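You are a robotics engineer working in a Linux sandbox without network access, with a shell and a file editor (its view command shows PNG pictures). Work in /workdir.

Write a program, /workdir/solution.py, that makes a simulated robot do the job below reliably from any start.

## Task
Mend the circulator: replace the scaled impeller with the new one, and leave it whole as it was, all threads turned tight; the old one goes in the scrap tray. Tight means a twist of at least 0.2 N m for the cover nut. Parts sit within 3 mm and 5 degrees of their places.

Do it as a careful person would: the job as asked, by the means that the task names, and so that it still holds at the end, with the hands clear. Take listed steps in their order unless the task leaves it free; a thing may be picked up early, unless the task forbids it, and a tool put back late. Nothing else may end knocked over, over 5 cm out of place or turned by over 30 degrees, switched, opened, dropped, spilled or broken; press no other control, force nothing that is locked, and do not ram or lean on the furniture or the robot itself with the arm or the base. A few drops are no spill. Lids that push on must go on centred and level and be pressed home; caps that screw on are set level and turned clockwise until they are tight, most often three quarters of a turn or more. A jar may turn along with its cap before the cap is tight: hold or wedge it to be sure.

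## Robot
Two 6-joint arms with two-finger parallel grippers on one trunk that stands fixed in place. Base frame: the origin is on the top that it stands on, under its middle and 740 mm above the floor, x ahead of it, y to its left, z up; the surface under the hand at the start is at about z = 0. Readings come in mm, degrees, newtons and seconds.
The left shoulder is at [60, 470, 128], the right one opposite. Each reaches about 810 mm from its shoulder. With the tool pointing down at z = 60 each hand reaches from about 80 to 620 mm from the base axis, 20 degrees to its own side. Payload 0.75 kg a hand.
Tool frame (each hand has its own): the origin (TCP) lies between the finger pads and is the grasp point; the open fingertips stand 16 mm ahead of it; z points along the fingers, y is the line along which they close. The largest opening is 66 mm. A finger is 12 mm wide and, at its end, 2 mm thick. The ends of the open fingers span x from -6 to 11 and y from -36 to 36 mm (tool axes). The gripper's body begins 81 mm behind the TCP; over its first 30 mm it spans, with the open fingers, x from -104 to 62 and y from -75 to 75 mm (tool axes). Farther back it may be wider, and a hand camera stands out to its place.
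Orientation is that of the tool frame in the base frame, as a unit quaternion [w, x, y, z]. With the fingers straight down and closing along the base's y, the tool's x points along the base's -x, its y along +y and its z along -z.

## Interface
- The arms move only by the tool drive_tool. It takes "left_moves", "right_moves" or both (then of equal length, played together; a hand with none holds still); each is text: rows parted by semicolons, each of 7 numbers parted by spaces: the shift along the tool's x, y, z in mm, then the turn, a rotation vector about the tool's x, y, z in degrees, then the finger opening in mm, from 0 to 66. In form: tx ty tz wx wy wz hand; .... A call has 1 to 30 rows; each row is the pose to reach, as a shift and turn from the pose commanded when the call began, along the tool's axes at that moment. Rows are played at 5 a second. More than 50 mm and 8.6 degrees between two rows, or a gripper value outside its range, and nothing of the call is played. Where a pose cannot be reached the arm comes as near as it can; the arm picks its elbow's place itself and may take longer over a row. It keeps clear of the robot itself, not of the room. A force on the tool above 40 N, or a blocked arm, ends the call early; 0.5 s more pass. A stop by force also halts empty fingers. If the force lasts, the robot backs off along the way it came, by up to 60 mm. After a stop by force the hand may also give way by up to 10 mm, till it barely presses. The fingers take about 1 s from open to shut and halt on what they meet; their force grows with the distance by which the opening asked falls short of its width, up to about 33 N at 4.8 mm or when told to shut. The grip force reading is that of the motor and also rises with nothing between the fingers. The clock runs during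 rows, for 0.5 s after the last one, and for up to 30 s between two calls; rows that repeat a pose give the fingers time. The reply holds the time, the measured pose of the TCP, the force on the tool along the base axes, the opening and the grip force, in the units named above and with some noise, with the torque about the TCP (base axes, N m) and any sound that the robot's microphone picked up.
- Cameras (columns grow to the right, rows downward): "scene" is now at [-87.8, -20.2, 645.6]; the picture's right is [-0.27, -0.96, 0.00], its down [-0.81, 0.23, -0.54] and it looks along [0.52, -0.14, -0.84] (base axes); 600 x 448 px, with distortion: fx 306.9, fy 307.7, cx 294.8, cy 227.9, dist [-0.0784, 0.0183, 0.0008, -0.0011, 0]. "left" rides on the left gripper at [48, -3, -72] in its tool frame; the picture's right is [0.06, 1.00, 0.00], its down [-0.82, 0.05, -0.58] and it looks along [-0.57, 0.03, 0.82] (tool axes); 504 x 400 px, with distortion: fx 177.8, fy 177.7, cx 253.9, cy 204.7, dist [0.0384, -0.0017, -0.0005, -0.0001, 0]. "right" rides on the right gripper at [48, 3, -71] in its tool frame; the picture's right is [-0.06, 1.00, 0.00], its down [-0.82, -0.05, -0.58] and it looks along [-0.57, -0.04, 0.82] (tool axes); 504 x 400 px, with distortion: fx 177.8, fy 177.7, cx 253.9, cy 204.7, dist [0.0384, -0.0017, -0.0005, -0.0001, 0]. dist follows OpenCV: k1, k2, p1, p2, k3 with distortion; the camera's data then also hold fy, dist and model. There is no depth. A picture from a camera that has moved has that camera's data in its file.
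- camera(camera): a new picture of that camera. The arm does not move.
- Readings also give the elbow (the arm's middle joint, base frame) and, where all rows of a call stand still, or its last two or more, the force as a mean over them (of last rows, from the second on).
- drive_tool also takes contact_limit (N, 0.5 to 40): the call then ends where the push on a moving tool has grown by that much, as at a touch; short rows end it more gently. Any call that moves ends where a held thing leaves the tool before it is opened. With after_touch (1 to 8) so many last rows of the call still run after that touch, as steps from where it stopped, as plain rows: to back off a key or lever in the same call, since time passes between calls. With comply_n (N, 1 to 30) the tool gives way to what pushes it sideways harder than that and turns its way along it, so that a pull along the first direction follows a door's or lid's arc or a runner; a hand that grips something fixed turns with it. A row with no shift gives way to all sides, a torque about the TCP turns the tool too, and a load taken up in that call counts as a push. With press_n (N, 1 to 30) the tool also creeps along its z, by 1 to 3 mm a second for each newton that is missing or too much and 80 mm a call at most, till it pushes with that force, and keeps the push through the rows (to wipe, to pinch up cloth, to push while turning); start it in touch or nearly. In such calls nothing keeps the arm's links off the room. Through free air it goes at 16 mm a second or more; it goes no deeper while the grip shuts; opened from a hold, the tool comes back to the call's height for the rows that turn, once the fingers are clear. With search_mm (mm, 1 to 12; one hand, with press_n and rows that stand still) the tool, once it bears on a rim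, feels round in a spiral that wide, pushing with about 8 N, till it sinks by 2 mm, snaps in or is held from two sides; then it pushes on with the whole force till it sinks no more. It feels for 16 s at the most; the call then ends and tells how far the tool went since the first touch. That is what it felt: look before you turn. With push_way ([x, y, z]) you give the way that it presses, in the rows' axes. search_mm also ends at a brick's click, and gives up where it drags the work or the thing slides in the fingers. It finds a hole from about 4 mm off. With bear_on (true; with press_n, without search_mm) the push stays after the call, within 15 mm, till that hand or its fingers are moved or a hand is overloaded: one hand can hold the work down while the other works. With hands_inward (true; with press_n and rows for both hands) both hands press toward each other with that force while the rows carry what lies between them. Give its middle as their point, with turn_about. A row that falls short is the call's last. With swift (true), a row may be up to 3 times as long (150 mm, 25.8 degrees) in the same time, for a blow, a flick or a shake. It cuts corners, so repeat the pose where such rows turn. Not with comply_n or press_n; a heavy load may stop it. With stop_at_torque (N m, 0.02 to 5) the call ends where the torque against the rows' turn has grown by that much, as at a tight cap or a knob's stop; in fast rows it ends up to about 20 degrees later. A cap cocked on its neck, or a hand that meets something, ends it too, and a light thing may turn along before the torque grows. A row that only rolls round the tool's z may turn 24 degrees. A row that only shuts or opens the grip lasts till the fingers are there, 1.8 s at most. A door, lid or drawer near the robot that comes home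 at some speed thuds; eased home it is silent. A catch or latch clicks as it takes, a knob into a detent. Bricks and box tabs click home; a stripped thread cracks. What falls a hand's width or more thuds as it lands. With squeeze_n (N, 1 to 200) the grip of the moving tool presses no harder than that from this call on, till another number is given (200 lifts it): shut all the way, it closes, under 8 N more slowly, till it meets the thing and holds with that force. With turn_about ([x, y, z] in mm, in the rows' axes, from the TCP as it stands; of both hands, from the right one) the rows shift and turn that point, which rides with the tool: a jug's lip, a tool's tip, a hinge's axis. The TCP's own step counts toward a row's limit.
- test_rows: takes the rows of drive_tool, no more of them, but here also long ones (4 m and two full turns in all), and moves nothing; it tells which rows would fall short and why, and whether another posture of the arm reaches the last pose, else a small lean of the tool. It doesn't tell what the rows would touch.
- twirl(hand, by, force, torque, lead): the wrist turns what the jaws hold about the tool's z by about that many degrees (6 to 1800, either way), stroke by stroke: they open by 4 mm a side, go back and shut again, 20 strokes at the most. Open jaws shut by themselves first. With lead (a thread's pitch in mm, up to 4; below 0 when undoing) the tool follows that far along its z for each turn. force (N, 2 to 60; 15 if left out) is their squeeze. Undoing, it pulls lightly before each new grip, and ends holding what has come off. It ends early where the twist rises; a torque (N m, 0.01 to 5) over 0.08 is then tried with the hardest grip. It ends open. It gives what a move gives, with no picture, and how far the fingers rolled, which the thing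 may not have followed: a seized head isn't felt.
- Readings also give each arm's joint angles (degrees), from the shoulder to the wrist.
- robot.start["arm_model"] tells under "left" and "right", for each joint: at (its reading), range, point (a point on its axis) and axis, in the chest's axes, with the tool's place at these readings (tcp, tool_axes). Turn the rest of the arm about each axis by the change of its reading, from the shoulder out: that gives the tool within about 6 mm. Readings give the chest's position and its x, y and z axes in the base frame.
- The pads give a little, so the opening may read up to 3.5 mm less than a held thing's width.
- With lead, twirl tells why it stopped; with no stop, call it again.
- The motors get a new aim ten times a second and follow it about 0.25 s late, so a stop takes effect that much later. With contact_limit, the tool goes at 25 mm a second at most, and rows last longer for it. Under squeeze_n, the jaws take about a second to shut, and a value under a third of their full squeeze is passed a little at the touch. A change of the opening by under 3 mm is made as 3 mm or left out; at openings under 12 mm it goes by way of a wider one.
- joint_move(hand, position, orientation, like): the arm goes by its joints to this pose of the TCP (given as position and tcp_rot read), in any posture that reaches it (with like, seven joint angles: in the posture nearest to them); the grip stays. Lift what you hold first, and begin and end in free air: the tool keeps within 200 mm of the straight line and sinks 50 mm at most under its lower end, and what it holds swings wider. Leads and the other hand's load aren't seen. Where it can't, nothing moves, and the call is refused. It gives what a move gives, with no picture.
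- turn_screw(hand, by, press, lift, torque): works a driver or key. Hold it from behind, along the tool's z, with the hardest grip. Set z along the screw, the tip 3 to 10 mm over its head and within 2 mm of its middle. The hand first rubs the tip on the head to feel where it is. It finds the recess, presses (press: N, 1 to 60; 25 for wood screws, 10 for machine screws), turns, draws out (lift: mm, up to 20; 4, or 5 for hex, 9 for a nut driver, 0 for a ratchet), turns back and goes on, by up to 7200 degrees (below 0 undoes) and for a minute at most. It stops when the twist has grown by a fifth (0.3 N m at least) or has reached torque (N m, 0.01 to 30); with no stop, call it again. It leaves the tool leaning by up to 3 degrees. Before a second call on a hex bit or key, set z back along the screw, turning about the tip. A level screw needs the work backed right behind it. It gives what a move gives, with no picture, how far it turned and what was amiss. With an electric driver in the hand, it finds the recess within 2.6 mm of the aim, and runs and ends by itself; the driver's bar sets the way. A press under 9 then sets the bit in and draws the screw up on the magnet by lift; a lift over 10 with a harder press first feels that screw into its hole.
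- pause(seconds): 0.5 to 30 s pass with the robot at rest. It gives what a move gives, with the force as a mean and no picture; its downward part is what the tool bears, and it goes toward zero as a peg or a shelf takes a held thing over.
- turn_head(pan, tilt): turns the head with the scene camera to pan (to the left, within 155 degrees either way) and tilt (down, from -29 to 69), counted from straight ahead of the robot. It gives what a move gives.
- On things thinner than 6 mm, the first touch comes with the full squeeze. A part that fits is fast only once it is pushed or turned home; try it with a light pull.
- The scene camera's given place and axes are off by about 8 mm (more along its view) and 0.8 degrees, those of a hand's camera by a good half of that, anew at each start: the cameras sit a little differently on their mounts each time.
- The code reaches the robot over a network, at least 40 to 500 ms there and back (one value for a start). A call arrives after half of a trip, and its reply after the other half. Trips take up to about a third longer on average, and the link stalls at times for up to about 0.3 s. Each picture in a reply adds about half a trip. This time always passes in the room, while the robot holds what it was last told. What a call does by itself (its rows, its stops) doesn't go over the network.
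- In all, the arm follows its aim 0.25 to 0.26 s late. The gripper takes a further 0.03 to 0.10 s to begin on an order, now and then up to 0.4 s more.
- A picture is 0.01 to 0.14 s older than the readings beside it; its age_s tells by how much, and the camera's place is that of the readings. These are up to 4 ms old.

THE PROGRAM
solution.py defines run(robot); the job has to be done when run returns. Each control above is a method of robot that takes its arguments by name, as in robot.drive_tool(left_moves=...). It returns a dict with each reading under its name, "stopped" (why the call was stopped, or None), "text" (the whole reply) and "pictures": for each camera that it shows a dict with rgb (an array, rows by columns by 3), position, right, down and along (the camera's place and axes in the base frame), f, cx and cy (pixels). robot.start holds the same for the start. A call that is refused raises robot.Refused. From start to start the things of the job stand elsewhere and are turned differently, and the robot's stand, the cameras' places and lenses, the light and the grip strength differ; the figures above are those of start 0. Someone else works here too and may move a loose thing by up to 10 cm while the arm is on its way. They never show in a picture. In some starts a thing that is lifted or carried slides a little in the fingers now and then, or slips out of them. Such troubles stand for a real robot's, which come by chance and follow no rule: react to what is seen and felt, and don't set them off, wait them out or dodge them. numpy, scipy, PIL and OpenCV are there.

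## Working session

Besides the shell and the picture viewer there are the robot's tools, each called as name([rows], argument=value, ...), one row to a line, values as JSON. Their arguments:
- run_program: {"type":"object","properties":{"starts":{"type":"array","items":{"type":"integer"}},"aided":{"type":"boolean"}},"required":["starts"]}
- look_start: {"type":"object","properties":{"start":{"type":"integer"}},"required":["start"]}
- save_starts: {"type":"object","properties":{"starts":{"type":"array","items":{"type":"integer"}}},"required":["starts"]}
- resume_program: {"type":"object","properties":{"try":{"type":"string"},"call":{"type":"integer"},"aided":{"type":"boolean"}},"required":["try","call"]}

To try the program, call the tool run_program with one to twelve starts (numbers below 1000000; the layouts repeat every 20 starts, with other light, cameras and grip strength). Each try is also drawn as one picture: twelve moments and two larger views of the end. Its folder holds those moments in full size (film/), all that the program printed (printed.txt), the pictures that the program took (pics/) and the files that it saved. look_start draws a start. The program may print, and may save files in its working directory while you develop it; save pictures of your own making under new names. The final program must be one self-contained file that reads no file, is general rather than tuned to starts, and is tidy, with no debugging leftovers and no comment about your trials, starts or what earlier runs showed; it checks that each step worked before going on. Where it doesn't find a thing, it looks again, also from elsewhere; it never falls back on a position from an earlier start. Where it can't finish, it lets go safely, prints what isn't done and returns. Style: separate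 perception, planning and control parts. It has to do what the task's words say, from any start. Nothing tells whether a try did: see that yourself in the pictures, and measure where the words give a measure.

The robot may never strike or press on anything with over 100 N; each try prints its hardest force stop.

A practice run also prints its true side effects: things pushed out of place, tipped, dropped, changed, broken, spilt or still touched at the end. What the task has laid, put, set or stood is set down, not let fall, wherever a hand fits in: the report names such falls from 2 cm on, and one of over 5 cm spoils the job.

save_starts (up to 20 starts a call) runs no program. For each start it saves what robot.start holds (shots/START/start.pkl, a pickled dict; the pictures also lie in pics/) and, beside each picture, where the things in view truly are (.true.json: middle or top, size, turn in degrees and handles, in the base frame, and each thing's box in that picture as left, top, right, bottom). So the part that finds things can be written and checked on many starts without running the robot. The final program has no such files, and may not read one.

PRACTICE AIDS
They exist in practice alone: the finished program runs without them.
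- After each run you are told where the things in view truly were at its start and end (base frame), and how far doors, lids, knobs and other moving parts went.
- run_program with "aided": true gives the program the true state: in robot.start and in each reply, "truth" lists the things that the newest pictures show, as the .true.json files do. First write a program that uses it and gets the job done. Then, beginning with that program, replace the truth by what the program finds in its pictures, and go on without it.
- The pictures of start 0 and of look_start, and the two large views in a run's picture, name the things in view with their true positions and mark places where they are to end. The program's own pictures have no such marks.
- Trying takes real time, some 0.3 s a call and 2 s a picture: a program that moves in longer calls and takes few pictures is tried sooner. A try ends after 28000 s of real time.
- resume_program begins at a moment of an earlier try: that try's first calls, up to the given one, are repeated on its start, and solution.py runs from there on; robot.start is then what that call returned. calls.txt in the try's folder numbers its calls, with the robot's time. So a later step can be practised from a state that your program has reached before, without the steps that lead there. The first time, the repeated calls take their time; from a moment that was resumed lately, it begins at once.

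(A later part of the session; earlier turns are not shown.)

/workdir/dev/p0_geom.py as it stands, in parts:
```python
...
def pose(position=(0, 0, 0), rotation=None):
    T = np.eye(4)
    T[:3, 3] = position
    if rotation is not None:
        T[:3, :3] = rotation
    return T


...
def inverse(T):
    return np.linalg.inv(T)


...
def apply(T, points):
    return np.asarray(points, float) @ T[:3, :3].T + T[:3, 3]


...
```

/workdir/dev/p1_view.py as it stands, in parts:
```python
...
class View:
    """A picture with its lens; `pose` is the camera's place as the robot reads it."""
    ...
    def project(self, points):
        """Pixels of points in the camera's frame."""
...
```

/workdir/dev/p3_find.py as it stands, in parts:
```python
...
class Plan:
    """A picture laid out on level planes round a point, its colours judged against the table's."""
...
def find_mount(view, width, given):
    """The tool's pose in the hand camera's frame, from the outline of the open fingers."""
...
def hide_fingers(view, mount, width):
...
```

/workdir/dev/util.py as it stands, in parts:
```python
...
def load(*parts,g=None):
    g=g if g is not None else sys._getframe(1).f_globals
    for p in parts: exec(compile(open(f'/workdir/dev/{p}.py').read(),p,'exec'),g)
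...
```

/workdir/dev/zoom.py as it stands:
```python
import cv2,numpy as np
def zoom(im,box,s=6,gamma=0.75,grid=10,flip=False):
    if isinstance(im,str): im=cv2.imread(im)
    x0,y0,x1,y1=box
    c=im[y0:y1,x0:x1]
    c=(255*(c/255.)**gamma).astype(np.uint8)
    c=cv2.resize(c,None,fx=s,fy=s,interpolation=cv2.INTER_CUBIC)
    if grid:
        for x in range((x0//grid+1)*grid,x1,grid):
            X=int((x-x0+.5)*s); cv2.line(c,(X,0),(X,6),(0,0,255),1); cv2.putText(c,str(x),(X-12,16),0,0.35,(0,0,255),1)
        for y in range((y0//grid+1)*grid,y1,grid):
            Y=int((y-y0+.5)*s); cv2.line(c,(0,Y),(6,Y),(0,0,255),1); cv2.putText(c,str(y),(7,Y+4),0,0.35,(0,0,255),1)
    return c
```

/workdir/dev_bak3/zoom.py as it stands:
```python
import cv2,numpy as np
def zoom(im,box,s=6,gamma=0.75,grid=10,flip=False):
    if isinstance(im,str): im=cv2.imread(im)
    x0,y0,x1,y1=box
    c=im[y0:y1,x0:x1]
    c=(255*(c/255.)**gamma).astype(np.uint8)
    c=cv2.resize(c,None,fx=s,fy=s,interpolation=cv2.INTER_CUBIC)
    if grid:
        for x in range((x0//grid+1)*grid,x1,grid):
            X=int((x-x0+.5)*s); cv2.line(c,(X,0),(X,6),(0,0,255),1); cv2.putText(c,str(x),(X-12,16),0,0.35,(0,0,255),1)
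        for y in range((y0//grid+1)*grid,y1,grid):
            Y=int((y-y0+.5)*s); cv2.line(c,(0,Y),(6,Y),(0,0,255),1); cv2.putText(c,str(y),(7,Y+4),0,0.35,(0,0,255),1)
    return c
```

```bash
cd /workdir && cat dev/p4_plan.py dev/p5_ctl.py
```

```text
# ======================================================================================
# Planning: what each arm reaches, what stands in the way, where to go and to put things.
# Obstacles are columns: rows of x, y and the height of the top.
# ======================================================================================

MARGIN = 20.0


class Trouble(Exception):
    """A step that did not work."""


class Reach:
    """Where an arm can hold its tool straight down, and at which headings."""

    EASY, FULL, WRIST, NEAREST, ROLL = 592.0, 602.0, 213.0, 170.0, 165.0

    def __init__(self, shoulder):
        self.shoulder = shoulder

    def distance(self, xy):
        return norm(xy[:2] - self.shoulder[:2])

    def radius(self, z):
        return np.sqrt(self.EASY ** 2 - (z + self.WRIST - self.shoulder[2]) ** 2)

    def has(self, xy, z):
        return self.NEAREST < self.distance(xy) < self.radius(z)

    def ceiling(self, xy):
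        return np.sqrt(max(self.FULL ** 2 - self.distance(xy) ** 2, 0)) + self.shoulder[2] - self.WRIST

    def nearest(self, xy, z):
        distance = self.distance(xy)
        scale = np.clip(distance, self.NEAREST + 40, self.radius(z)) / distance
        return self.shoulder[:2] + (xy[:2] - self.shoulder[:2]) * scale

    def heading(self, xy):
        return np.degrees(np.arctan2(xy[1] - self.shoulder[1], xy[0] - self.shoulder[0]))

    def yaws(self, xy, step=5):
        return self.heading(xy) + np.arange(-self.ROLL, self.ROLL + 1, step)

    def unwrapped(self, xy, yaw):
        return self.heading(xy) + wrap(yaw - self.heading(xy))


def hand_boxes(opening, kind=None):
    """The hand and its load from below, as rows of least x, greatest x, half y, a radius to grow
    these by, and the underside's height over the TCP."""
    half = opening / 2
    boxes = [(-8, 12, half + 10, 0, -17), (-16, 17, half + 19, 0, 2), (-23, 28, half + 25, 0, 22),
             (-31, 31, 76, 0, 80), (-104, -30, 23, 0, 86), (30, 62, 10, 0, 70)]
    return np.array(boxes + ([(0, 0, 0, kind.radius, -kind.hang)] if kind else []), float)


def columns(points, top, T=np.eye(4)):
    return np.c_[points @ T[:2, :2].T + T[:2, 3], np.full(len(points), top + T[2, 3])]


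POST = np.vstack([columns(ring(20, 26, step=4), 900), columns(ring(0, 55, step=5), 20)])
PUMP_COLUMNS = np.vstack([
    columns(patch(56, 66, step=6), 8), columns(ring(0, 42, step=4), RIM_Z), columns(patch(11, 67, step=4), RIM_Z),
    columns(patch(12, 22, (-34, 0), 4), 55), columns(patch(30, 12, (50, -20), 4), RIM_Z),
    columns(mirrored(ring(0, 3, (0, STUD_Y), 3)), STUD_TOP), columns(ring(0, 3, step=3), SHAFT_TOP)])
TRAY_COLUMNS = columns(band(TRAY_HALF - 6, TRAY_HALF, 5), TRAY_RIM)


def gaps(obstacles, xy, yaw, boxes):
    """The level distance from each box to each obstacle near it, and the TCP height at which they touch."""
    obstacles = obstacles[np.abs(obstacles[:, :2] - xy[:2]).max(1) < 170]
    ahead, aside = ((obstacles[:, :2] - xy[:2]) @ rot([0, 0, yaw])[:2, :2]).T
    least, greatest, half, radius, underside = boxes.T[:, :, None]
    along = np.maximum(np.maximum(least + ahead, -ahead - greatest), 0)
    gap = np.hypot(along, np.maximum(np.abs(aside) - half, 0)) - radius
    return np.maximum(gap, 0), obstacles[:, 2] - underside


def clearance(obstacles, xy, z, yaw, boxes):
    gap, touch = gaps(obstacles, xy, yaw, boxes)
    return np.hypot(gap, np.maximum(z - touch, 0)).min(initial=99)


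def best_yaw(obstacles, reach, xy, z, boxes, yaws=None):
    """The heading that leaves the hand most room, facing ahead where it is all the same."""
    yaws = reach.yaws(xy) if yaws is None else yaws
    return max(yaws, key=lambda yaw: min(clearance(obstacles, xy, z, yaw, boxes), 35) - 0.01 * abs(yaw))


def matched_yaws(obstacles, reach, start, goal, z, boxes):
    """Headings at which to take a part at `start` so that there is room to put it down as `goal` lies."""
    xy, yaws = start[:2, 3], reach.yaws(goal[:2, 3])
    picks = np.array([reach.unwrapped(xy, yaw + yaw_of(start) - yaw_of(goal)) for yaw in yaws])
    room = np.array([clearance(obstacles, goal[:2, 3], z, yaw, boxes) for yaw in yaws])
    room[np.abs(picks - reach.heading(xy)) > reach.ROLL] = -1
    room[np.abs(yaws - reach.heading(goal[:2, 3])) > reach.ROLL - 20] = -1
    return picks[room >= min(room.max(), 25)]


def free_sweep(obstacles, reach, xy, z, boxes, widest=290):
    """The least and greatest heading of a long stroke that a hand can turn through."""
    yaws = reach.yaws(xy)
    room = np.array([clearance(obstacles, xy, z, yaw, boxes) for yaw in yaws])
    for margin in (30, 22, 15, 8, -1):
        ends = np.flatnonzero(np.diff(np.r_[0, room > margin, 0])).reshape(-1, 2) - (0, 1)
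        low, high = max(yaws[ends], key=lambda run: run[1] - run[0], default=(0, 0))
        if high - low >= 120:
            excess = max(high - low - widest, 0) / 2
            return low + excess, high - excess


def safe_height(obstacles, reach, point, boxes, squeeze):
    """The least height of the TCP at a waypoint. What is too tall to pass over is kept `squeeze` away."""
    gap, touch = gaps(obstacles, point, point[3], boxes)
    near = gap < np.where(touch + MARGIN > reach.ceiling(point), squeeze, MARGIN)
    return touch[near].max(initial=-99) + MARGIN


def plan_route(obstacles, reach, start, end, boxes):
    """Waypoints (x, y, z, yaw) from start to end that pass over or round the obstacles, no higher than needed."""
    share = np.linspace(0, 1, int(max(norm(end[:2] - start[:2]) / 10, abs(end[3] - start[3]) / 5)) + 3)[:, None]
    routes = []
    for squeeze in (MARGIN, 12, 4):
        for bulge in (0, 70, 140):
            for turning in (share, np.minimum(2 * share, 1), np.maximum(2 * share - 1, 0)):
                way = start + np.c_[share, share, share, turning] * (end - start)
                way[:, 0] += bulge * np.sin(np.pi * share[:, 0])
                headings = np.array([reach.heading(point) for point in way])
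                way[:, 3] = headings + np.clip(way[:, 3] - headings, -reach.ROLL, reach.ROLL)
                floor = np.array([safe_height(obstacles, reach, point, boxes, squeeze) for point in way])
                floor = np.max([floor, np.r_[-99, floor[:-1]], np.r_[floor[1:], -99], way[:, 2]], 0)
                way[:, 2] = np.minimum(np.maximum.accumulate(floor), np.maximum.accumulate(floor[::-1])[::-1])
                ceiling = np.array([reach.ceiling(p) for p in way])
                beyond = max((way[:, 2] - ceiling).max(), 0) + max(reach.NEAREST - min(map(reach.distance, way)), 0)
                routes.append((20 * beyond + way[:, 2].max() + 0.5 * bulge - 10 * squeeze, beyond, way))
        _, beyond, way = min(routes, key=lambda route: route[0])
        if beyond == 0:
            break
    if beyond > 15:
        raise Trouble("no free way for the arm")
    return np.vstack([start, way, end])


class Part:
    """A loose part. `place` is its last known pose; `where` is "pump", "table", "tray", "hand" or "lost"."""

    def __init__(self, name, kind, where, seat_y=0.0):
        self.name, self.kind, self.where, self.seat_y = name, kind, where, seat_y
        self.place, self.tight, self.missed = None, kind is NUT, []

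    def miss(self):
        """Notes that the part could not be had at its last place."""
        self.where = "lost"
        self.missed.append(self.place[:2, 3])

    def seat(self, pump):
        return pump @ pose((0, self.seat_y, self.kind.seat))

    def columns(self):
        if self.kind is not COVER:
            return columns(ring(0, self.kind.radius, step=4), self.kind.height, self.place)
        return np.vstack([columns(ring(0, 42, step=6), 8, self.place), columns(patch(11, 67, step=5), 8, self.place),
                          columns(ring(0, 14, step=4), COVER.height, self.place)])


class Bench:
    """Where the things are, and which of the table is bare."""

    def __init__(self):
        self.nuts = [Part("cover nut", NUT, "pump", side * STUD_Y) for side in (1, -1)]
        self.cover = Part("cover", COVER, "pump")
        self.old = Part("scaled impeller", OLD_IMPELLER, "pump")
        self.new = Part("new impeller", NEW_IMPELLER, "lost")
        self.parts = [*self.nuts, self.cover, self.old, self.new]
        self.pump = self.tray = None
        self.fixed, self.spots, self.room = POST, np.zeros((0, 2)), np.zeros(0)

    def steps(self):
        """The job, as parts and where each goes."""
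        first, second = self.nuts
        return [(first, "table"), (second, "table"), (self.cover, "table"), (self.old, "tray"),
                (self.new, "pump"), (self.cover, "pump"), (first, "pump"), (second, "pump")]

    def set_pump(self, pump):
        self.pump = pump
        for part in self.parts:
            if part.where == "pump":
                part.place = part.seat(pump)

    def lay(self, part, place):
        """Notes that a part stands over this place of the table, in the tray if that is there."""
        in_tray = self.tray is not None and self.over_tray(place[:2, 3], 10)
        part.where, part.place = ("tray", shifted(place, UP * TRAY_FLOOR)) if in_tray else ("table", place)

    def map_table(self, plan):
        """Whatever is neither table nor a known thing is taken to rise steeply from its outline."""
        table, seen = plan.stuff("table", 0)
        cells = np.c_[plan.xy.reshape(-1, 2), np.zeros(table.size)]
        back = inverse(self.pump)
        local = apply(back, cells)
        pump = WHOLE_PUMP.blocks(apply(back, plan.camera[:3, 3]), local, margin=14)
        pump |= (np.abs(local[:, :2]) < (68, 78)).all(1)
        loose = np.zeros(table.size, bool)
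        if self.tray is not None:
            loose |= (np.abs(apply(inverse(self.tray), cells)[:, :2]) < TRAY_HALF + 30).all(1)
        if self.new.place is not None:
            loose |= np.linalg.norm(cells - self.new.place[:3, 3], axis=1) < 45
        foreign = (table < 0.25) & seen & ~(pump | loose).reshape(table.shape)
        foreign = cv2.morphologyEx(foreign.astype(np.uint8), cv2.MORPH_OPEN, np.ones((4, 4), np.uint8))
        tops = np.minimum(20 + 3 * plan.CELL * cv2.distanceTransform(foreign, cv2.DIST_L2, 3), 280)
        tops[np.linalg.norm(plan.xy, axis=-1) < 70] = 20
        self.fixed = np.vstack([POST, np.dstack([plan.xy, tops])[::3, ::3][foreign[::3, ::3] > 0]])
        bare = seen & (foreign == 0) & ~pump.reshape(table.shape)
        room = plan.CELL * cv2.distanceTransform(np.pad(bare, 1).astype(np.uint8), cv2.DIST_L2, 3)[1:-1, 1:-1]
        self.spots, self.room = plan.xy[::5, ::5].reshape(-1, 2), room[::5, ::5].ravel()

    def obstacles(self, but=None, pump=True):
        """All that the hands keep clear of, but for one part, and if asked but for the pump."""
        found = [self.fixed]
        if but is not None:
            away = np.linalg.norm(self.fixed[:, :2] - but.place[:2, 3], axis=1) > but.kind.radius + 15
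            found = [POST, self.fixed[away]]
        if pump:
            found.append(columns(PUMP_COLUMNS[:, :2], PUMP_COLUMNS[:, 2], self.pump))
        if self.tray is not None:
            found.append(columns(TRAY_COLUMNS[:, :2], TRAY_RIM, self.tray))
        for part in self.parts:
            if part is not but and (part.where in ("table", "tray") or pump and part.where == "pump"):
                found.append(part.columns())
        return np.vstack(found)

    def free_spot(self, part, reaches, near):
        """A bare place for a part, within all these reaches and as near to a point as can be."""
        kind, obstacles = part.kind, self.obstacles(but=part)
        boxes = hand_boxes(kind.opening, kind)
        order = np.argsort(np.linalg.norm(self.spots - near[:2], axis=1))
        for margin in (32, 22, 12):
            for xy in self.spots[order][self.room[order] > kind.radius + margin]:
                if self.tray is not None and self.over_tray(xy, -kind.radius):
                    continue
                if all(reach.has(xy, kind.grip + 3 * margin) and reach.distance(xy) > 230
                       and any(clearance(obstacles, xy, kind.grip, yaw, boxes) > margin for yaw in reach.yaws(xy, 30))
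                       for reach in reaches):
                    return xy
        raise Trouble(f"no free place for the {part.name}")

    def over_tray(self, xy, inset):
        return bool((np.abs((xy[:2] - self.tray[:2, 3]) @ self.tray[:2, :2]) < TRAY_HALF - inset).all())


# ======================================================================================
# Control: the link to the robot and the moves of one hand. "True" poses are the readings
# corrected by what the hand's camera last saw of the pump.
# ======================================================================================

class Dropped(Trouble):
    """What the hand held has left the fingers."""


class Link:
    """The robot's calls, with the newest readings kept."""

    def __init__(self, robot):
        self.robot, self.readings = robot, robot.start

    def call(self, name, **arguments):
        try:
            reply = getattr(self.robot, name)(**arguments)
        except self.robot.Refused as refusal:
            raise Trouble(f"the robot refused a call: {refusal}") from refusal
        if "left_position" in reply:
            self.readings = reply
        return reply

    def picture(self, camera):
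        return View(self.call("camera", camera=camera)["pictures"][camera])


class Chain:
    """An arm's six turning joints, from the robot's own model."""

    def __init__(self, start, side):
        model = start["arm_model"][side]
        chest = pose(start["chest position"], np.array(start["chest axes"]).T)
        self.live = [i for i, (low, high) in enumerate(model["range"]) if high > low]
        self.zero = np.array(model["at"])[self.live]
        self.points = apply(chest, np.array(model["point"])[self.live])
        axes = np.array(model["axis"])[self.live] @ chest[:3, :3].T
        self.axes = axes / np.linalg.norm(axes, axis=1, keepdims=True)
        self.tcp = apply(chest, model["tcp"])

    def jacobian(self, angles):
        """The tool's shift and turn for a degree of each joint."""
        M, points, axes = np.eye(4), [], []
        for point, axis, angle in zip(self.points, self.axes, angles - self.zero):
            points.append(apply(M, point))
            axes.append(M[:3, :3] @ axis)
            M = M @ turned(np.eye(4), axis * angle, point)
        return np.vstack([np.radians(np.cross(axes, apply(M, self.tcp) - points)).T, np.array(axes).T])


def rows_through(poses, pace, turn_pace=8.0):
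    """Evenly paced poses along a chain of poses, without its first."""
    steps = [difference(b, a) for a, b in zip(poses, poses[1:])]
    ends = np.cumsum([max(norm(step[:3]) / pace, norm(step[3:]) / turn_pace, 1e-6) for step in steps])
    rows = []
    for at in np.linspace(0, ends[-1], int(np.ceil(ends[-1])) + 1)[1:]:
        i = min(np.searchsorted(ends, at), len(steps) - 1)
        step = steps[i] * np.interp(at, [ends[i - 1] if i else 0, ends[i]], [0, 1])
        rows.append(pose(poses[i][:3, 3] + step[:3], rot(step[3:]) @ poses[i][:3, :3]))
    return rows


class Hand:
    # How far, in degrees, a joint's aim may change either way before friction lets it follow.
    DEAD_BAND = np.array([0.25, 0.7, 0.4, 0.2, 0.15, 0.3])

    def __init__(self, link, side):
        self.link, self.side = link, side
        self.chain = Chain(link.robot.start, side)
        self.reach = Reach(self.chain.points[1])
        self.command, self.opening = self.read, min(self.width, 66.0)
        self.band = np.array([-self.DEAD_BAND, self.DEAD_BAND])
        self.shift, self.twist, self.placed = np.zeros(3), np.eye(3), False
        self.mount = inverse(View(link.robot.start["pictures"][side]).pose) @ self.read
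        self.load, self.hold, self.frictions = None, None, []

    def reading(self, name):
        return self.link.readings[f"{self.side}_{name}"]

    @property
    def read(self):
        w, x, y, z = self.reading("tcp_rot")
        return pose(self.reading("position"), Rotation.from_quat([x, y, z, w]).as_matrix())

    @property
    def true(self):
        read = self.read
        return pose(read[:3, 3] + self.shift, self.twist @ read[:3, :3])

    @property
    def yaw(self):
        return self.reach.unwrapped(self.true[:2, 3], yaw_of(self.true))

    @property
    def camera(self):
        return self.true @ inverse(self.mount)

    @property
    def width(self):
        return self.reading("width")

    @property
    def emptied(self):
        return self.width < self.load.kind.width - 4

    @property
    def angles(self):
        return np.array(self.reading("joint angles"))[self.chain.live]

    @property
    def lead(self):
        """How far each joint's aim lies ahead of its reading."""
        return np.linalg.solve(self.chain.jacobian(self.angles), difference(self.command, self.read))

    def learn(self, true):
        read, true = self.read, rigid(true)
        self.shift, self.twist, self.placed = true[:3, 3] - read[:3, 3], true[:3, :3] @ read[:3, :3].T, True

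    def view(self):
        view = self.link.picture(self.side)
        hide_fingers(view, self.mount, self.width)
        return view

    def play(self, poses, **options):
        """Drives through poses as the robot reads them, and tells why that stopped early, if it did."""
        for first in range(0, len(poses), 30):
            steps = [inverse(self.command) @ T for T in poses[first:first + 30]]
            rows = [" ".join(f"{v:.2f}" for v in (*T[:3, 3], *rot_vector(T[:3, :3]), self.opening)) for T in steps]
            lead = inverse(self.read) @ self.command
            reply = self.link.call("drive_tool", **{f"{self.side}_moves": "; ".join(rows)}, **options)
            stopped = reply["stopped"]
            self.command = self.read if stopped else rigid(self.command @ steps[-1])
            if not stopped and "out of reach" in reply["text"]:
                stopped, self.command = "a pose was out of its reach", rigid(self.read @ lead)
            if self.load and self.emptied:
                raise Dropped(f"the {self.load.name} slipped out of the fingers")
            if stopped:
                return stopped

    def grip(self, opening):
        self.opening = opening
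        self.play([self.command])

    def roll(self, angle, pace=23.5, **options):
        """Turns the hand about its own axis; a positive angle is clockwise from above."""
        count = int(abs(angle) / pace) + 1
        poses = [self.command @ upright((0, 0, 0), angle * i / count) for i in range(1, count + 1)]
        return self.play(poses + 2 * poses[-1:], **options)

    def go(self, path, pace=30.0):
        """Moves freely through true poses; it ends some millimetres off the last."""
        aims = [pose(T[:3, 3] - self.shift, self.twist.T @ T[:3, :3]) for T in path]
        rows = [self.command] + rows_through([self.command] + aims, pace)
        stopped = self.play(rows[1:] + rows[-1:])
        if stopped:
            raise Trouble(f"the {self.side} arm was stopped: {stopped}")
        if norm(difference(self.read, rows[-1])[:3]) > 25:
            self.command = self.read
            raise Trouble(f"the {self.side} hand did not arrive")
        last_move = np.linalg.solve(self.chain.jacobian(self.angles), difference(rows[-1], rows[-2]))
        middle = self.lead - np.clip(last_move / 0.5, -1, 1) * self.DEAD_BAND
        self.band = np.array([middle - self.DEAD_BAND, middle + self.DEAD_BAND])

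    def steer(self, true):
        """One short step to a pose; each joint that has to move is led across its dead band."""
        J, before, dead = self.chain.jacobian(self.angles), self.read, self.DEAD_BAND
        wanted = np.linalg.solve(J, difference(true, self.true))
        low, high = self.band
        idle = np.clip(self.lead, 0.8 * low + 0.2 * high, 0.2 * low + 0.8 * high)
        step = J @ np.where(np.abs(wanted) < 0.06, idle, wanted + np.where(wanted > 0, high, low))
        aim = pose(before[:3, 3] + step[:3], rot(step[3:]) @ before[:3, :3])
        stopped = self.play(rows_through([self.command, aim], 10) + [aim])
        if stopped:
            raise Trouble(f"the {self.side} arm was stopped: {stopped}")
        moved, lead = np.linalg.solve(J, difference(self.read, before)), self.lead
        high = np.where((moved > 0.12) & (wanted > 0), lead, np.maximum(high, lead))
        low = np.where((moved < -0.12) & (wanted < 0), lead, np.minimum(low, lead))
        low = np.where(wanted > 0, np.clip(low, high - 3 * dead, high - dead), low)
        high = np.where(wanted < 0, np.clip(high, low + dead, low + 3 * dead), high)
        self.band = np.array([low, high])

    def settle(self, true, within=0.7, steps=6):
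        for _ in range(steps):
            off = difference(true, self.true)
            if norm(off[:2]) < within and abs(off[2]) < 2 * within and np.abs(off[3:]).max() < within:
                break
            self.steer(true)

    def slide(self, true, step=4.0, push=6.0):
        """Straight up or down to a pose in short steps; False where something holds the tool back."""
        way = np.sign(true[2, 3] - self.true[2, 3])
        friction, band = 4.0, self.band
        for _ in range(40):
            before = self.true[2, 3]
            left = way * (true[2, 3] - before)
            if left < 1:
                return True
            self.steer(shifted(true, -way * UP * max(left - step, 0)))
            against = -way * self.reading("wrist_force")[2]
            if way * (self.true[2, 3] - before) > 0.6 * min(left, step):
                friction, band = max(against, 2.0), self.band
            elif against > friction + push:
                break
        self.band = band
        self.steer(self.true)
        return False

    def keep_above(self, z):
        """Lifts the hand where it has sagged below a height."""
        if self.true[2, 3] < z - 2.5:
            self.slide(shifted(self.true, UP * (z + 0.5 - self.true[2, 3])))
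```

```bash
cd /workdir && cat dev/p1_view.py; cat dev/drop.py dev/dbg.py dev/mk.sh dev/final.sh dev/util.py dev/ed.py
```

```text
# ======================================================================================
# Perception, part 1: pictures, wire models, and fitting a model's edges to a picture.
# ======================================================================================

class View:
    """A picture with its lens; `pose` is the camera's place as the robot reads it."""

    def __init__(self, picture):
        self.rgb = np.ascontiguousarray(picture["rgb"])
        self.height, self.width = self.rgb.shape[:2]
        axes = np.array([picture["right"], picture["down"], picture["along"]], float).T
        self.pose = pose(picture["position"], Rotation.from_matrix(axes).as_matrix())
        self.focal = np.array([picture["f"], picture.get("fy", picture["f"])], float)
        self.centre = np.array([picture["cx"], picture["cy"]], float)
        self.dist = np.array(picture.get("dist", np.zeros(5)), float)
        self.hidden = np.zeros((self.height, self.width), bool)
        tone = np.sqrt(self.rgb.astype(np.float32) / 255 + 0.02)
        self.tone = cv2.GaussianBlur(tone, (0, 0), 0.7)
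        self.grad_x = cv2.Sobel(self.tone, cv2.CV_32F, 1, 0, scale=1 / 8)
        self.grad_y = cv2.Sobel(self.tone, cv2.CV_32F, 0, 1, scale=1 / 8)

    def project(self, points):
        """Pixels of points in the camera's frame."""
        depth = np.maximum(points[..., 2], 1.0)
        x, y = np.clip(points[..., 0] / depth, -2.5, 2.5), np.clip(points[..., 1] / depth, -2.5, 2.5)
        k1, k2, p1, p2, k3 = self.dist
        r2 = x * x + y * y
        held = np.minimum(r2, 4.0)
        gain = 1 + held * (k1 + held * (k2 + held * k3))
        u = x * gain + 2 * p1 * x * y + p2 * (r2 + 2 * x * x)
        v = y * gain + p1 * (r2 + 2 * y * y) + 2 * p2 * x * y
        return np.stack([u, v], -1) * self.focal + self.centre

    def rays(self, pixels):
        """Directions in the camera's frame through pixels."""
        ideal = (np.asarray(pixels, float).reshape(-1, 2) - self.centre) / self.focal
        flat = cv2.undistortPoints(ideal[:, None], np.eye(3), self.dist)[:, 0]
        return np.c_[flat, np.ones(len(flat))]

    def hide(self, polygon):
        mask = cv2.fillPoly(np.zeros(self.hidden.shape, np.uint8), [np.round(polygon).astype(np.int32)], 1)
        self.hidden |= cv2.dilate(mask, np.ones((7, 7), np.uint8)) > 0

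    def shows(self, pixels, border=3):
        u, v = np.round(pixels[..., 0]).astype(int), np.round(pixels[..., 1]).astype(int)
        inside = (u >= border) & (u < self.width - border) & (v >= border) & (v < self.height - border)
        return inside & ~self.hidden[np.clip(v, 0, self.height - 1), np.clip(u, 0, self.width - 1)]

    def sample(self, image, pixels):
        grid = np.asarray(pixels, np.float32)
        flat = grid.reshape(-1, grid.shape[-2], 2)
        values = cv2.remap(image, flat[..., 0], flat[..., 1], cv2.INTER_LINEAR,
                           borderMode=cv2.BORDER_REPLICATE)
        return values.reshape(grid.shape[:-1] + image.shape[2:])

    def edge_strength(self, pixels, normals):
        """Colour contrast across each normal, less what runs along the edge."""
        gx, gy = self.sample(self.grad_x, pixels), self.sample(self.grad_y, pixels)
        nx, ny = normals[..., 0, None], normals[..., 1, None]
        across = np.linalg.norm(gx * nx + gy * ny, axis=-1)
        along = np.linalg.norm(gy * nx - gx * ny, axis=-1)
        return across, along


class Model:
    """Edges that a thing shows, and the upright solids that hide them. An edge with a `drop`
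    tops a wall of that height; only the wall's outline counts, so on the near side its foot."""

    def __init__(self):
        self.points, self.tangents = np.zeros((0, 3)), np.zeros((0, 3))
        self.drops, self.labels = np.zeros(0), np.zeros(0, object)
        self.cylinders, self.boxes, self.flanks = [], [], []

    def circle(self, label, centre, radius, step=1.5, drop=0.0):
        a = np.linspace(0, 2 * np.pi, max(12, int(2 * np.pi * round(radius) / step)), endpoint=False)
        ring = np.c_[np.cos(a), np.sin(a), 0 * a]
        self._add(label, centre + radius * ring, np.cross(UP, ring), drop)

    def path(self, label, corners, count, drop=0.0):
        """Straight edges through the corners, counter-clockwise as seen from above."""
        share = (np.arange(count)[:, None] + 0.5) / count
        corners = np.array(corners, float)
        for start, end in zip(corners[:-1], corners[1:]):
            way = (end - start) / norm(end - start)
            self._add(label, start + share * (end - start), np.tile(way, (count, 1)), drop)

    def rectangle(self, label, low, high, z, count, drop=0.0):
        (x0, y0), (x1, y1) = low, high
        self.path(label, [(x0, y0, z), (x1, y0, z), (x1, y1, z), (x0, y1, z), (x0, y0, z)], count, drop)

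    def cylinder(self, xy, radius, z0, z1, flank=None):
        """A solid; with a label for `flank`, its two upright outline edges are fitted too."""
        self.cylinders.append((xy[0], xy[1], radius, z0, z1))
        if flank:
            self.flanks.append((flank, xy[0], xy[1], radius, z0, z1))

    def box(self, low, high):
        self.boxes.append((np.array(low, float), np.array(high, float)))

    def include(self, other, at):
        """Adds another model's edges and round solids, shifted to a point."""
        x, y, z = at
        self._add(other.labels, other.points + at, other.tangents, other.drops)
        self.cylinders += [(a + x, b + y, radius, z0 + z, z1 + z) for a, b, radius, z0, z1 in other.cylinders]

    def _add(self, label, points, tangents, drop):
        self.points, self.tangents = np.vstack([self.points, points]), np.vstack([self.tangents, tangents])
        self.drops = np.r_[self.drops, np.full(len(points), drop)]
        self.labels = np.r_[self.labels, np.full(len(points), label, object)]

    def edges(self, eye):
        """All edge points, with tangents and labels, for an eye in the model's frame."""
        facing = ((eye - self.points) * np.cross(self.tangents, UP)).sum(1) > 0
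        points, tangents, labels = [self.points - np.outer(self.drops * facing, UP)], [self.tangents], [self.labels]
        for label, x, y, radius, z0, z1 in self.flanks:
            away = eye[:2] - (x, y)
            spread = np.arccos(min(1.0, radius / max(norm(away), 1e-6)))
            heights = np.linspace(z0, z1, max(2, round((z1 - z0) / 2.5)) + 2)[1:-1]
            for a in np.arctan2(away[1], away[0]) + np.array([-spread, spread]):
                points.append((x + radius * np.cos(a), y + radius * np.sin(a), 0) + np.outer(heights, UP))
                tangents.append(np.tile(UP, (len(heights), 1)))
                labels.append(np.full(len(heights), label, object))
        return np.vstack(points), np.vstack(tangents), np.concatenate(labels)

    def blocks(self, eye, points, margin=-0.15):
        """Which points lie behind one of the solids, each grown by the margin."""
        ray = eye - points
        ray = np.where(np.abs(ray) < 1e-9, 1e-9, ray)
        blocked = np.zeros(len(points), bool)
        square = ray[:, 0] ** 2 + ray[:, 1] ** 2
        for x, y, radius, z0, z1 in self.cylinders:
            off = points[:, :2] - (x, y)
            half = (off * ray[:, :2]).sum(1)
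            root = half ** 2 - square * ((off ** 2).sum(1) - (radius + margin) ** 2)
            reach = np.sqrt(np.maximum(root, 0))
            a, b = (z0 - margin - points[:, 2]) / ray[:, 2], (z1 + margin - points[:, 2]) / ray[:, 2]
            enter = np.maximum(np.maximum((-half - reach) / square, np.minimum(a, b)), 0)
            leave = np.minimum(np.minimum((-half + reach) / square, np.maximum(a, b)), 1)
            blocked |= (root > 0) & (enter < leave)
        for low, high in self.boxes:
            a, b = (low - margin - points) / ray, (high + margin - points) / ray
            blocked |= np.maximum(np.minimum(a, b).max(1), 0) < np.minimum(np.maximum(a, b).min(1), 1)
        return blocked


def visible_edges(view, model, T, others=()):
    """The model's edges in sight at the pose T (camera from model); `others` may hide them."""
    eye = inverse(T)[:3, 3]
    points, tangents, labels = model.edges(eye)
    seen = apply(T, points)
    keep = ~model.blocks(eye, points) & view.shows(view.project(seen)) & (seen[:, 2] > 15)
    for other, place in others:
        back = inverse(place)
        keep &= ~other.blocks(back[:3, 3], apply(back, seen), margin=1.5)
    return points[keep], tangents[keep], labels[keep]


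def edge_pixels(view, T, points, tangents):
    seen = apply(T, points)
    pixels = view.project(seen)
    along = view.project(seen + 0.1 * tangents @ T[:3, :3].T) - pixels
    along /= np.maximum(np.linalg.norm(along, axis=1, keepdims=True), 1e-9)
    return pixels, np.c_[-along[:, 1], along[:, 0]]


EDGE_FLOOR = 0.012


def edge_offsets(view, pixels, normals, reach):
    """Offset along each normal to the likeliest edge within reach, and its weight."""
    steps = np.arange(-reach - 1, reach + 1.01, 0.5)
    across, along = view.edge_strength(pixels[:, None] + steps[:, None] * normals[:, None], normals[:, None])
    left, mid, right = across[:, :-2], across[:, 1:-1], across[:, 2:]
    peak = (mid >= left) & (mid > right) & (mid > EDGE_FLOOR) & (along[:, 1:-1] < 0.8 * mid)
    merit = peak * mid / (mid + 3 * EDGE_FLOOR) * np.exp(-0.5 * (steps[1:-1] / (0.6 * reach + 0.3)) ** 2)
    best, row = merit.argmax(1), np.arange(len(pixels))
    a, b, c = left[row, best], mid[row, best], right[row, best]
    offset = steps[1:-1][best] + 0.25 * (a - c) / np.minimum(a - 2 * b + c, -1e-9) * peak[row, best]
    return offset, peak[row, best] * b / (b + 2 * EDGE_FLOOR)


class Fit:
    """A model's pose in the camera's frame, and how well the picture bears it out."""

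    def __init__(self, T, hits=np.zeros(0, bool), labels=np.zeros(0, object), spread=np.eye(6) * 1e4):
        self.T, self.hits, self.labels, self.spread = T, hits, labels, spread
        self.count = int(hits.sum())
        self.score = self.count / (len(hits) + 5)

    def share(self, label):
        chosen = self.labels == label
        return self.hits[chosen].sum() / (chosen.sum() + 2)


def fit_edges(view, model, T, pivot, slack, prior=None, others=(), reaches=(5, 3, 2, 1.5, 1.5), axes=None):
    """Refines T. `slack` holds how far the prior may be off: three shifts and three turns
    about the pivot (a point of the model), along `axes` (by default the model's own)."""
    prior = T if prior is None else prior
    axes = prior[:3, :3] if axes is None else axes
    stiffness = np.diag(1 / np.square(slack))
    for reach in reaches:
        points, tangents, labels = visible_edges(view, model, T, others)
        if len(points) < 8:
            return Fit(T)
        pixels, normals = edge_pixels(view, T, points, tangents)
        offsets, weights = edge_offsets(view, pixels, normals, reach)
        targets = pixels + offsets[:, None] * normals
        for _ in range(3):
            seen, about = apply(T, points), apply(T, pivot)
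            pixels = view.project(seen)
            errors = ((targets - pixels) * normals).sum(1)
            slope = np.stack([((view.project(seen + 0.01 * e) - pixels) * normals).sum(1) / 0.01
                              for e in np.eye(3)], 1)
            jacobian = np.c_[slope @ axes, np.radians(np.cross(seen - about, slope)) @ axes]
            trust = 0.5 * weights / (1 + (errors / (0.3 * reach)) ** 2)
            drift = np.r_[(about - apply(prior, pivot)) @ axes, rot_vector(T[:3, :3] @ prior[:3, :3].T) @ axes]
            normal = jacobian.T @ (trust[:, None] * jacobian) + stiffness
            step = np.linalg.solve(normal, jacobian.T @ (trust * errors) - stiffness @ drift)
            T = shifted(turned(T, axes @ step[3:], about), axes @ step[:3])
    return Fit(T, (weights > 0) & (np.abs(errors) < 0.9), labels, np.linalg.inv(normal))


def best_shifts(view, model, T, pivot, radius, others=(), count=3):
    """Poses that slide T across the picture, up to `radius` pixels, to where edges agree best."""
    points, tangents, _ = visible_edges(view, model, T, others)
    if len(points) < 8:
        return []
    thin = max(1, len(points) // 160)
    pixels, normals = edge_pixels(view, T, points[::thin], tangents[::thin])
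    steps = np.arange(-radius, radius + 0.1, 1.5)
    grid = np.stack(np.meshgrid(steps, steps), -1).reshape(-1, 2)
    across, along = view.edge_strength(pixels[:, None] + grid, normals[:, None])
    merit = (np.maximum(across - along, 0) / (across + 2 * EDGE_FLOOR)).mean(0).astype(np.float32)
    merit = merit.reshape(len(steps), -1)
    peaks = np.flatnonzero(merit >= cv2.dilate(merit, np.ones((5, 5), np.uint8)))
    about = apply(T, pivot)
    middle = view.project(about)
    found = []
    for i in peaks[np.argsort(-merit.flat[peaks])][:count]:
        ray = view.rays(middle + grid[i])[0]
        found.append((merit.flat[i], turned(T, turn_onto(about, ray), np.zeros(3))))
    return found




# practice harness: lets go of the load at random moments of a carry
RNG=[None]; RATE=1/70; NDROP=[0]
_play=Hand.play
def _p(self,poses,**k):
    if RNG[0] is None: RNG[0]=np.random.default_rng(int(abs(self.link.robot.start['left_position'][0]*10)+self.link.robot.start['pictures']['scene']['rgb'][::7,::7].sum()))
    if self.load and self.opening==0:
        prev=self.command
        for i,T in enumerate(poses):
            if norm(T[:3,3]-prev[:3,3])>3 and RNG[0].random()<RATE:
                part=self.load; self.load=None
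                rows=list(poses[:i+3]); steps=[inverse(self.command)@T for T in rows][-30:] if len(rows)<=30 else None
                if steps is None: self.load=part; break
                ops=[0]*i+[part.kind.width+14]*3
                text='; '.join(' '.join(f'{v:.2f}' for v in (*T[:3,3],*rot_vector(T[:3,:3]),o)) for T,o in zip(steps,ops))
                r=self.link.call('drive_tool',**{f'{self.side}_moves':text}); self.command=self.read if r['stopped'] else rigid(self.command@steps[-1])
                _play(self,[self.command]); self.link.call('pause',seconds=2)
                name={'cover':'pump cover'}.get(part.name,part.name); at=T[:3,3]+self.shift
                seen=truth(self.link.call('camera',camera='scene'),name)+truth(self.link.call('camera',camera=self.side),name)
                x=min(seen,key=lambda x:norm(np.array(x['centre'])[:2]-at[:2]),default=None); p=JOB[0].bench.pump[:3,3]
                builtins.print(len(LOG),'DROP',part.name,'from',(at-p).round(),'->',x and ((np.array(x['centre'])-p).round(),x['tilt']))
                self.load=part
                raise Dropped('dropped by the harness')
            prev=T
    return _play(self,poses,**k)
Hand.play=_p
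ATTEMPTS=6


import pickle, traceback, functools
np.set_printoptions(precision=2, suppress=True, linewidth=200)
LOG=[]; OUT=[]; JOB=[]
import builtins
_tf=open('trace.txt','w')
def print(*a):
    builtins.print(*a,file=_tf,flush=True)
    if str(a[0]).startswith(('Trying','Not done','Done','Gave')): builtins.print(len(LOG),*a)
_call=Link.call
def _logged(self,name,**k):
    r=_call(self,name,**k)
    if not LOG: LOG.append(('start',{},self.robot.start))
    LOG.append((name,k,r))
    odd=[l for l in extra_text(r) if not l.startswith(('right joints','left joints','stops so far','pictures','picture','camera'))] if name!='camera' else []
    odd=[l for l in odd if 'torque grew' not in l]
    if odd: print('  !',len(LOG)-1,r.get('time'),odd)
    return r
Link.call=_logged
def truth(r,name):
    t=r.get('truth') or []
    t=t['things'] if isinstance(t,dict) else t
    return [x for x in t if x['name']==name and 'centre' in x]
def extra_text(r):
    return [l for l in r['text'].split('\n') if l.strip() and not l.startswith(('left_','right_','chest','head','time'))]
DEPTH=[0]
def short(a):
    if isinstance(a,Hand): return a.side
    if isinstance(a,Part): return a.name+('' if a.place is None else str(a.place[:3,3].round(0)))
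    if isinstance(a,np.ndarray): return str(a[:3,3].round(1))+f'@{yaw_of(a):.0f}' if a.shape==(4,4) else str(a.round(0))
    if isinstance(a,(View,Plan)): return '.'
    if isinstance(a,float): return f'{a:.1f}'
    if isinstance(a,(list,tuple)): return '('+','.join(map(short,a))+')'
    return str(a)
def trace(cls,name,enter=False):
    f=getattr(cls,name)
    @functools.wraps(f)
    def g(self,*a,**k):
        head=' '*DEPTH[0]+f'{name} '+' '.join(map(short,a))
        if enter: print(f'[{len(LOG)} t{self.link.readings["time"]:.0f}]',head)
        DEPTH[0]+=1
        try: r=f(self,*a,**k)
        except Trouble as e:
            if not getattr(e,'told',0): print('  TROUBLE',len(LOG),head,e); e.told=1
            raise
        finally: DEPTH[0]-=1
        if not enter:
            h=self if isinstance(self,Hand) else next((x for x in a if isinstance(x,Hand)),None)
            print(f'   {len(LOG)-1}',head,'->',short(r),'' if h is None else f'at {h.true[:3,3].round(1)} {h.yaw:.0f} w{h.width} F{h.reading("wrist_force")}')
        return r
    setattr(cls,name,g)
for n in 'stage survey search unscrew take_from_pump take_from_table set_down hover_over_tray locate insert screw_on check_seated recover'.split():
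    if hasattr(Job,n): trace(Job,n,True)
for n in 'travel spot sweep_for'.split(): trace(Job,n)
trace(Hand,'slide')
_view=Hand.view
def _v(self):
    v=_view(self); j=JOB[0]
    OUT.append((traceback.extract_stack()[-2].name,len(LOG)-1,self.side,self.true,self.mount,self.width,dict(pump=j.bench.pump,tray=j.bench.tray,parts=[(p.name,p.where,p.place) for p in j.bench.parts],hold=self.hold if self.load else None))); return v
Hand.view=_v
_init=Job.__init__
def _i(self,robot): JOB.append(self); _init(self,robot)
Job.__init__=_i
def tracefit(name):
    f=globals()[name]
    def g(view,*a,**k):
        r=f(view,*a,**k); prior=next(x for x in a if isinstance(x,np.ndarray))
        d=inverse(prior)@r.T
        s=f'      {name} {len(LOG)-1} {r.score:.2f} n{r.count} d{d[:3,3].round(1)} {rot_vector(d[:3,:3]).round(1)}'
        if name=='fit_pump': s=f'      {name} {len(LOG)-1} {r.score:.2f} n{r.count} d{(apply(d,UP*120)-UP*120).round(1)} {rot_vector(d[:3,:3]).round(1)}'
        if name=='fit_held': h=inverse(JOB[0].busy.mount)@r.T; s+=f' hold {h[:3,3].round(1)} {rot_vector(FINGERS_DOWN@h[:3,:3]).round(1)}'
        print(s); return r
    globals()[name]=g
for n in 'fit_pump fit_standing fit_held find_mount'.split(): tracefit(n)
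_run=run
def run(robot):
    try: _run(robot)
    finally:
        pickle.dump(LOG,open('log.pkl','wb')); pickle.dump(OUT,open('extra.pkl','wb'))
cd /workdir; cat dev/p[0-9]_*.py dev/dbg.py $( [ -n "$1" ] && echo dev/$1.py ) > solution.py; python3 -m py_compile solution.py
cd /workdir; python3 - <<'P'
import glob,re
parts=[''.join(l for l in open(f) if '#DBG' not in l).strip('\n') for f in sorted(glob.glob('dev/p[0-9]_*.py'))]
open('solution.py','w').write('\n\n\n'.join(parts)+'\n')
P
python3 -m py_compile solution.py; wc -l solution.py; awk 'length>120{print FILENAME": "FNR": "length}' solution.py; python3 -m pyflakes solution.py 2>/dev/null
import sys,pickle,glob,json,time; sys.path.insert(0,'/workdir/dev')
import numpy as np,cv2
np.set_printoptions(precision=2, suppress=True, linewidth=200)
from zoom import zoom; from mont import mont
def load(*parts,g=None):
    g=g if g is not None else sys._getframe(1).f_globals
    for p in parts: exec(compile(open(f'/workdir/dev/{p}.py').read(),p,'exec'),g)
def overlay(view,items,G,s=4,pad=12,box=None,gamma=0.75):
    """items: (model,T,others)"""
    allp=[]
    for m,T,oth in items:
        P,Tn,lab=G['visible_edges'](view,m,T,oth)
        if len(P)==0: continue
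        px,n=G['edge_pixels'](view,T,P,Tn); off,w=G['edge_offsets'](view,px,n,1.5)
        allp.append((px,(w>0)&(np.abs(off)<0.9)))
    if box is None:
        A=np.vstack([a for a,b in allp]) if allp else np.array([[0,0],[view.width,view.height]])
        box=(max(0,int(A[:,0].min()-pad)),max(0,int(A[:,1].min()-pad)),min(view.width,int(A[:,0].max()+pad)),min(view.height,int(A[:,1].max()+pad)))
    if s<0: s=max(1,int(-s/max(box[2]-box[0],box[3]-box[1])))
    im=zoom(view.rgb[:,:,::-1],box,s=s,gamma=gamma,grid=0)
    for px,ok in allp:
        for p,o in zip(px,ok):
            cv2.circle(im,(int((p[0]-box[0]+.5)*s*16-8),int((p[1]-box[1]+.5)*s*16-8)),18,(0,255,0) if o else (0,0,255),-1,cv2.LINE_AA,4)
    return im
def logpics(run):
    L=pickle.load(open(glob.glob(f'/workdir/runs/{run}_*/log.pkl')[0],'rb')); out=[]; last=None
    for i,(n,k,r) in enumerate(L):
        if 'left_position' in r: last=r
        for c,p in (r.get('pictures') or {}).items(): out.append((i,c,p,last,r.get('truth')))
    return out

def snaps(run):
    d=glob.glob(f'/workdir/runs/{run}')[0]
    L=pickle.load(open(d+'/log.pkl','rb')); X=pickle.load(open(d+'/extra.pkl','rb')); out=[]
    for tag,i,side,true,mount,width,*more in X:
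        r=L[i][2]; c=list(r['pictures'])[0]
        out.append(dict(tag=tag,i=i,side=side,true=true,mount=mount,width=width,pic=r['pictures'][c],truth=r.get("truth"),**(more[0] if more else {})))
    return out
def sub(f,a,b,n=1):
    s=open(f).read(); assert s.count(a)==n,(f,a,s.count(a)); open(f,'w').write(s.replace(a,b))
def between(f,a,b,new):
    s=open(f).read(); i=s.index(a); j=s.index(b,i); open(f,'w').write(s[:i]+new+s[j:])
```

```bash
cd /workdir && python3 dev/r7.py; ls runs/019_start73610 | head; cat runs/019_start73610/printed.txt | tail -20; tail -60 runs/019_start73610/calls.txt | cut -c1-150
```

```text
misfit [0.04 0.13 0.07 0.02 0.04] [168 348 172 172 160] 0.5208661001226579 13.813937888525219
258_scene 0.76 [  31.53 -100.73    0.  ] 172.0 0.08
misfit [0.05 0.12 0.08 0.03 0.05] [  4 352 168 168  40] 1.351754260495673 22.47769572903689
272_right 0.72 [  32.21 -116.99   -0.  ] 168.0 0.06
misfit [0.12 0.08 0.03 0.04 0.14] [140 208  36 180 268] 0.6627498291625393 38.39315776799299
275_right 0.65 [  41.14 -112.4     0.  ] 36.0 0.05
misfit [0.23 0.16 0.16 0.17 0.22] [168  28  32  44 168] 9.982924767459373 27.474228237547642
285_right -0.58 [  46.13 -125.27    0.  ] 28.0 0.05
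misfit [0.02 0.14 0.11 0.06 0.02] [204  32 232 196 348] 0.6468554938638124 20.961026779283618
271_right 0.0 [ 98.45 -77.17   0.  ] -156.00000000000003 0.05
misfit [0.22 0.15 0.15 0.16 0.22] [ 68 216 200 196 204] 17.85179853709256 48.72914549421112
288_right -0.45 [134.38 -18.29   0.  ] -144.0 0.05
calls.txt
film
film.png
pics
printed.txt
solution.py
Trying again: the scaled impeller slipped out of the fingers.
Trying again: the scaled impeller is not seen standing under the fingers.
Trying again: the scaled impeller was not found.
Trying again: the scaled impeller was not found.
Trying again: the scaled impeller was not found.
Trying again: the scaled impeller was not found.
Trying again: the scaled impeller was not found.
Trying again: the scaled impeller was not found.
Gave up: the scaled impeller did not get to the tray.
Not done: bringing the scaled impeller to the tray.
Not done: bringing the new impeller to the pump.
Not done: bringing the cover to the pump.
Not done: bringing the cover nut to the pump.
Not done: bringing the cover nut to the pump.
330 502.3 s turn_head
331 502.4 s camera
332 503.9 s turn_head
333 504.1 s camera
334 505.9 s turn_head
335 506.0 s camera
336 508.1 s turn_head
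337 508.2 s camera
338 509.9 s turn_head
339 510.1 s camera
340 511.8 s turn_head
341 511.9 s camera
342 513.1 s drive_tool
343 517.3 s drive_tool
344 517.5 s camera
345 521.9 s drive_tool
346 523.1 s turn_head
347 523.3 s camera
348 525.0 s turn_head
349 525.2 s camera
350 527.2 s turn_head
351 527.4 s camera
352 529.2 s turn_head
353 529.3 s camera
354 531.0 s turn_head
355 531.2 s camera
356 532.7 s turn_head
357 532.9 s camera
358 534.6 s turn_head
359 534.8 s camera
360 536.8 s turn_head
361 536.9 s camera
362 538.7 s turn_head
363 538.9 s camera
364 540.6 s turn_head
365 540.8 s camera
366 541.9 s drive_tool
367 546.2 s drive_tool
368 546.3 s camera
369 550.8 s drive_tool
370 552.0 s turn_head
371 552.2 s camera
372 553.9 s turn_head
373 554.1 s camera
374 556.1 s turn_head
375 556.2 s camera
376 558.0 s turn_head
377 558.2 s camera
378 559.9 s turn_head
379 560.0 s camera
380 561.6 s turn_head
381 561.7 s camera
382 563.5 s turn_head
383 563.6 s camera
384 565.7 s turn_head
385 565.9 s camera
386 567.6 s turn_head
387 567.8 s camera
388 569.5 s turn_head
389 569.6 s camera
```

```bash
cd /workdir && cat > dev/r8.py <<'E'
from util import *
load('p0_geom','p1_view','p2_models','p3_find','p4_plan','p5_ctl','p6_job')
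def pic(path):
    j=json.load(open(path+'.json')); j['rgb']=cv2.imread(path+'.png')[:,:,::-1]; return j
given=inverse(pose([48,3,-71],Rotation.from_matrix(np.array([[-0.06,1,0],[-.82,-.05,-.58],[-.57,-.04,.82]]).T).as_matrix()))
rows=[]
for d,names,xy in (('019_start73610',('272_right','275_right','285_right'),(38,-112)),('018_start52919',('288_right',),(135,-10))):
  m=find_mount(View(pic(f'/workdir/runs/{d}/pics/007_right')),66,given)
  for n in names:
    v=View(pic(f'/workdir/runs/{d}/pics/'+n)); cam=v.pose
    if 'right' in n: cam=v.pose@given@inverse(m.T); hide_fingers(v,m.T,66 if n=='285_right' else 33)
    plan=Plan(v,cam,xy,(210,210))
    c=v.project(apply(inverse(cam),(*xy,20))).astype(int); r=75
    sl=np.s_[max(c[1]-r,0):c[1]+r,max(c[0]-r,0):c[0]+r]
    rel=plan.colour-plan.table; light,red,blue=np.moveaxis(rel,-1,0)
    def g(a,lo,hi): return cv2.applyColorMap((np.clip((a-lo)/(hi-lo),0,1)*255).astype(np.uint8),cv2.COLORMAP_JET)
    ims=[v.rgb[:,:,::-1],g(light,-1.2,0.4),g(red,-0.3,0.1),g(blue,-0.1,0.4),g(blue-red,0,0.5)]
    rows.append(np.hstack([cv2.resize(i[sl],(260,260),interpolation=cv2.INTER_CUBIC) for i in ims]))
cv2.imwrite('/workdir/tmp/m.png',np.vstack(rows))
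E
python3 dev/r8.py
```

```text
(no output)
```

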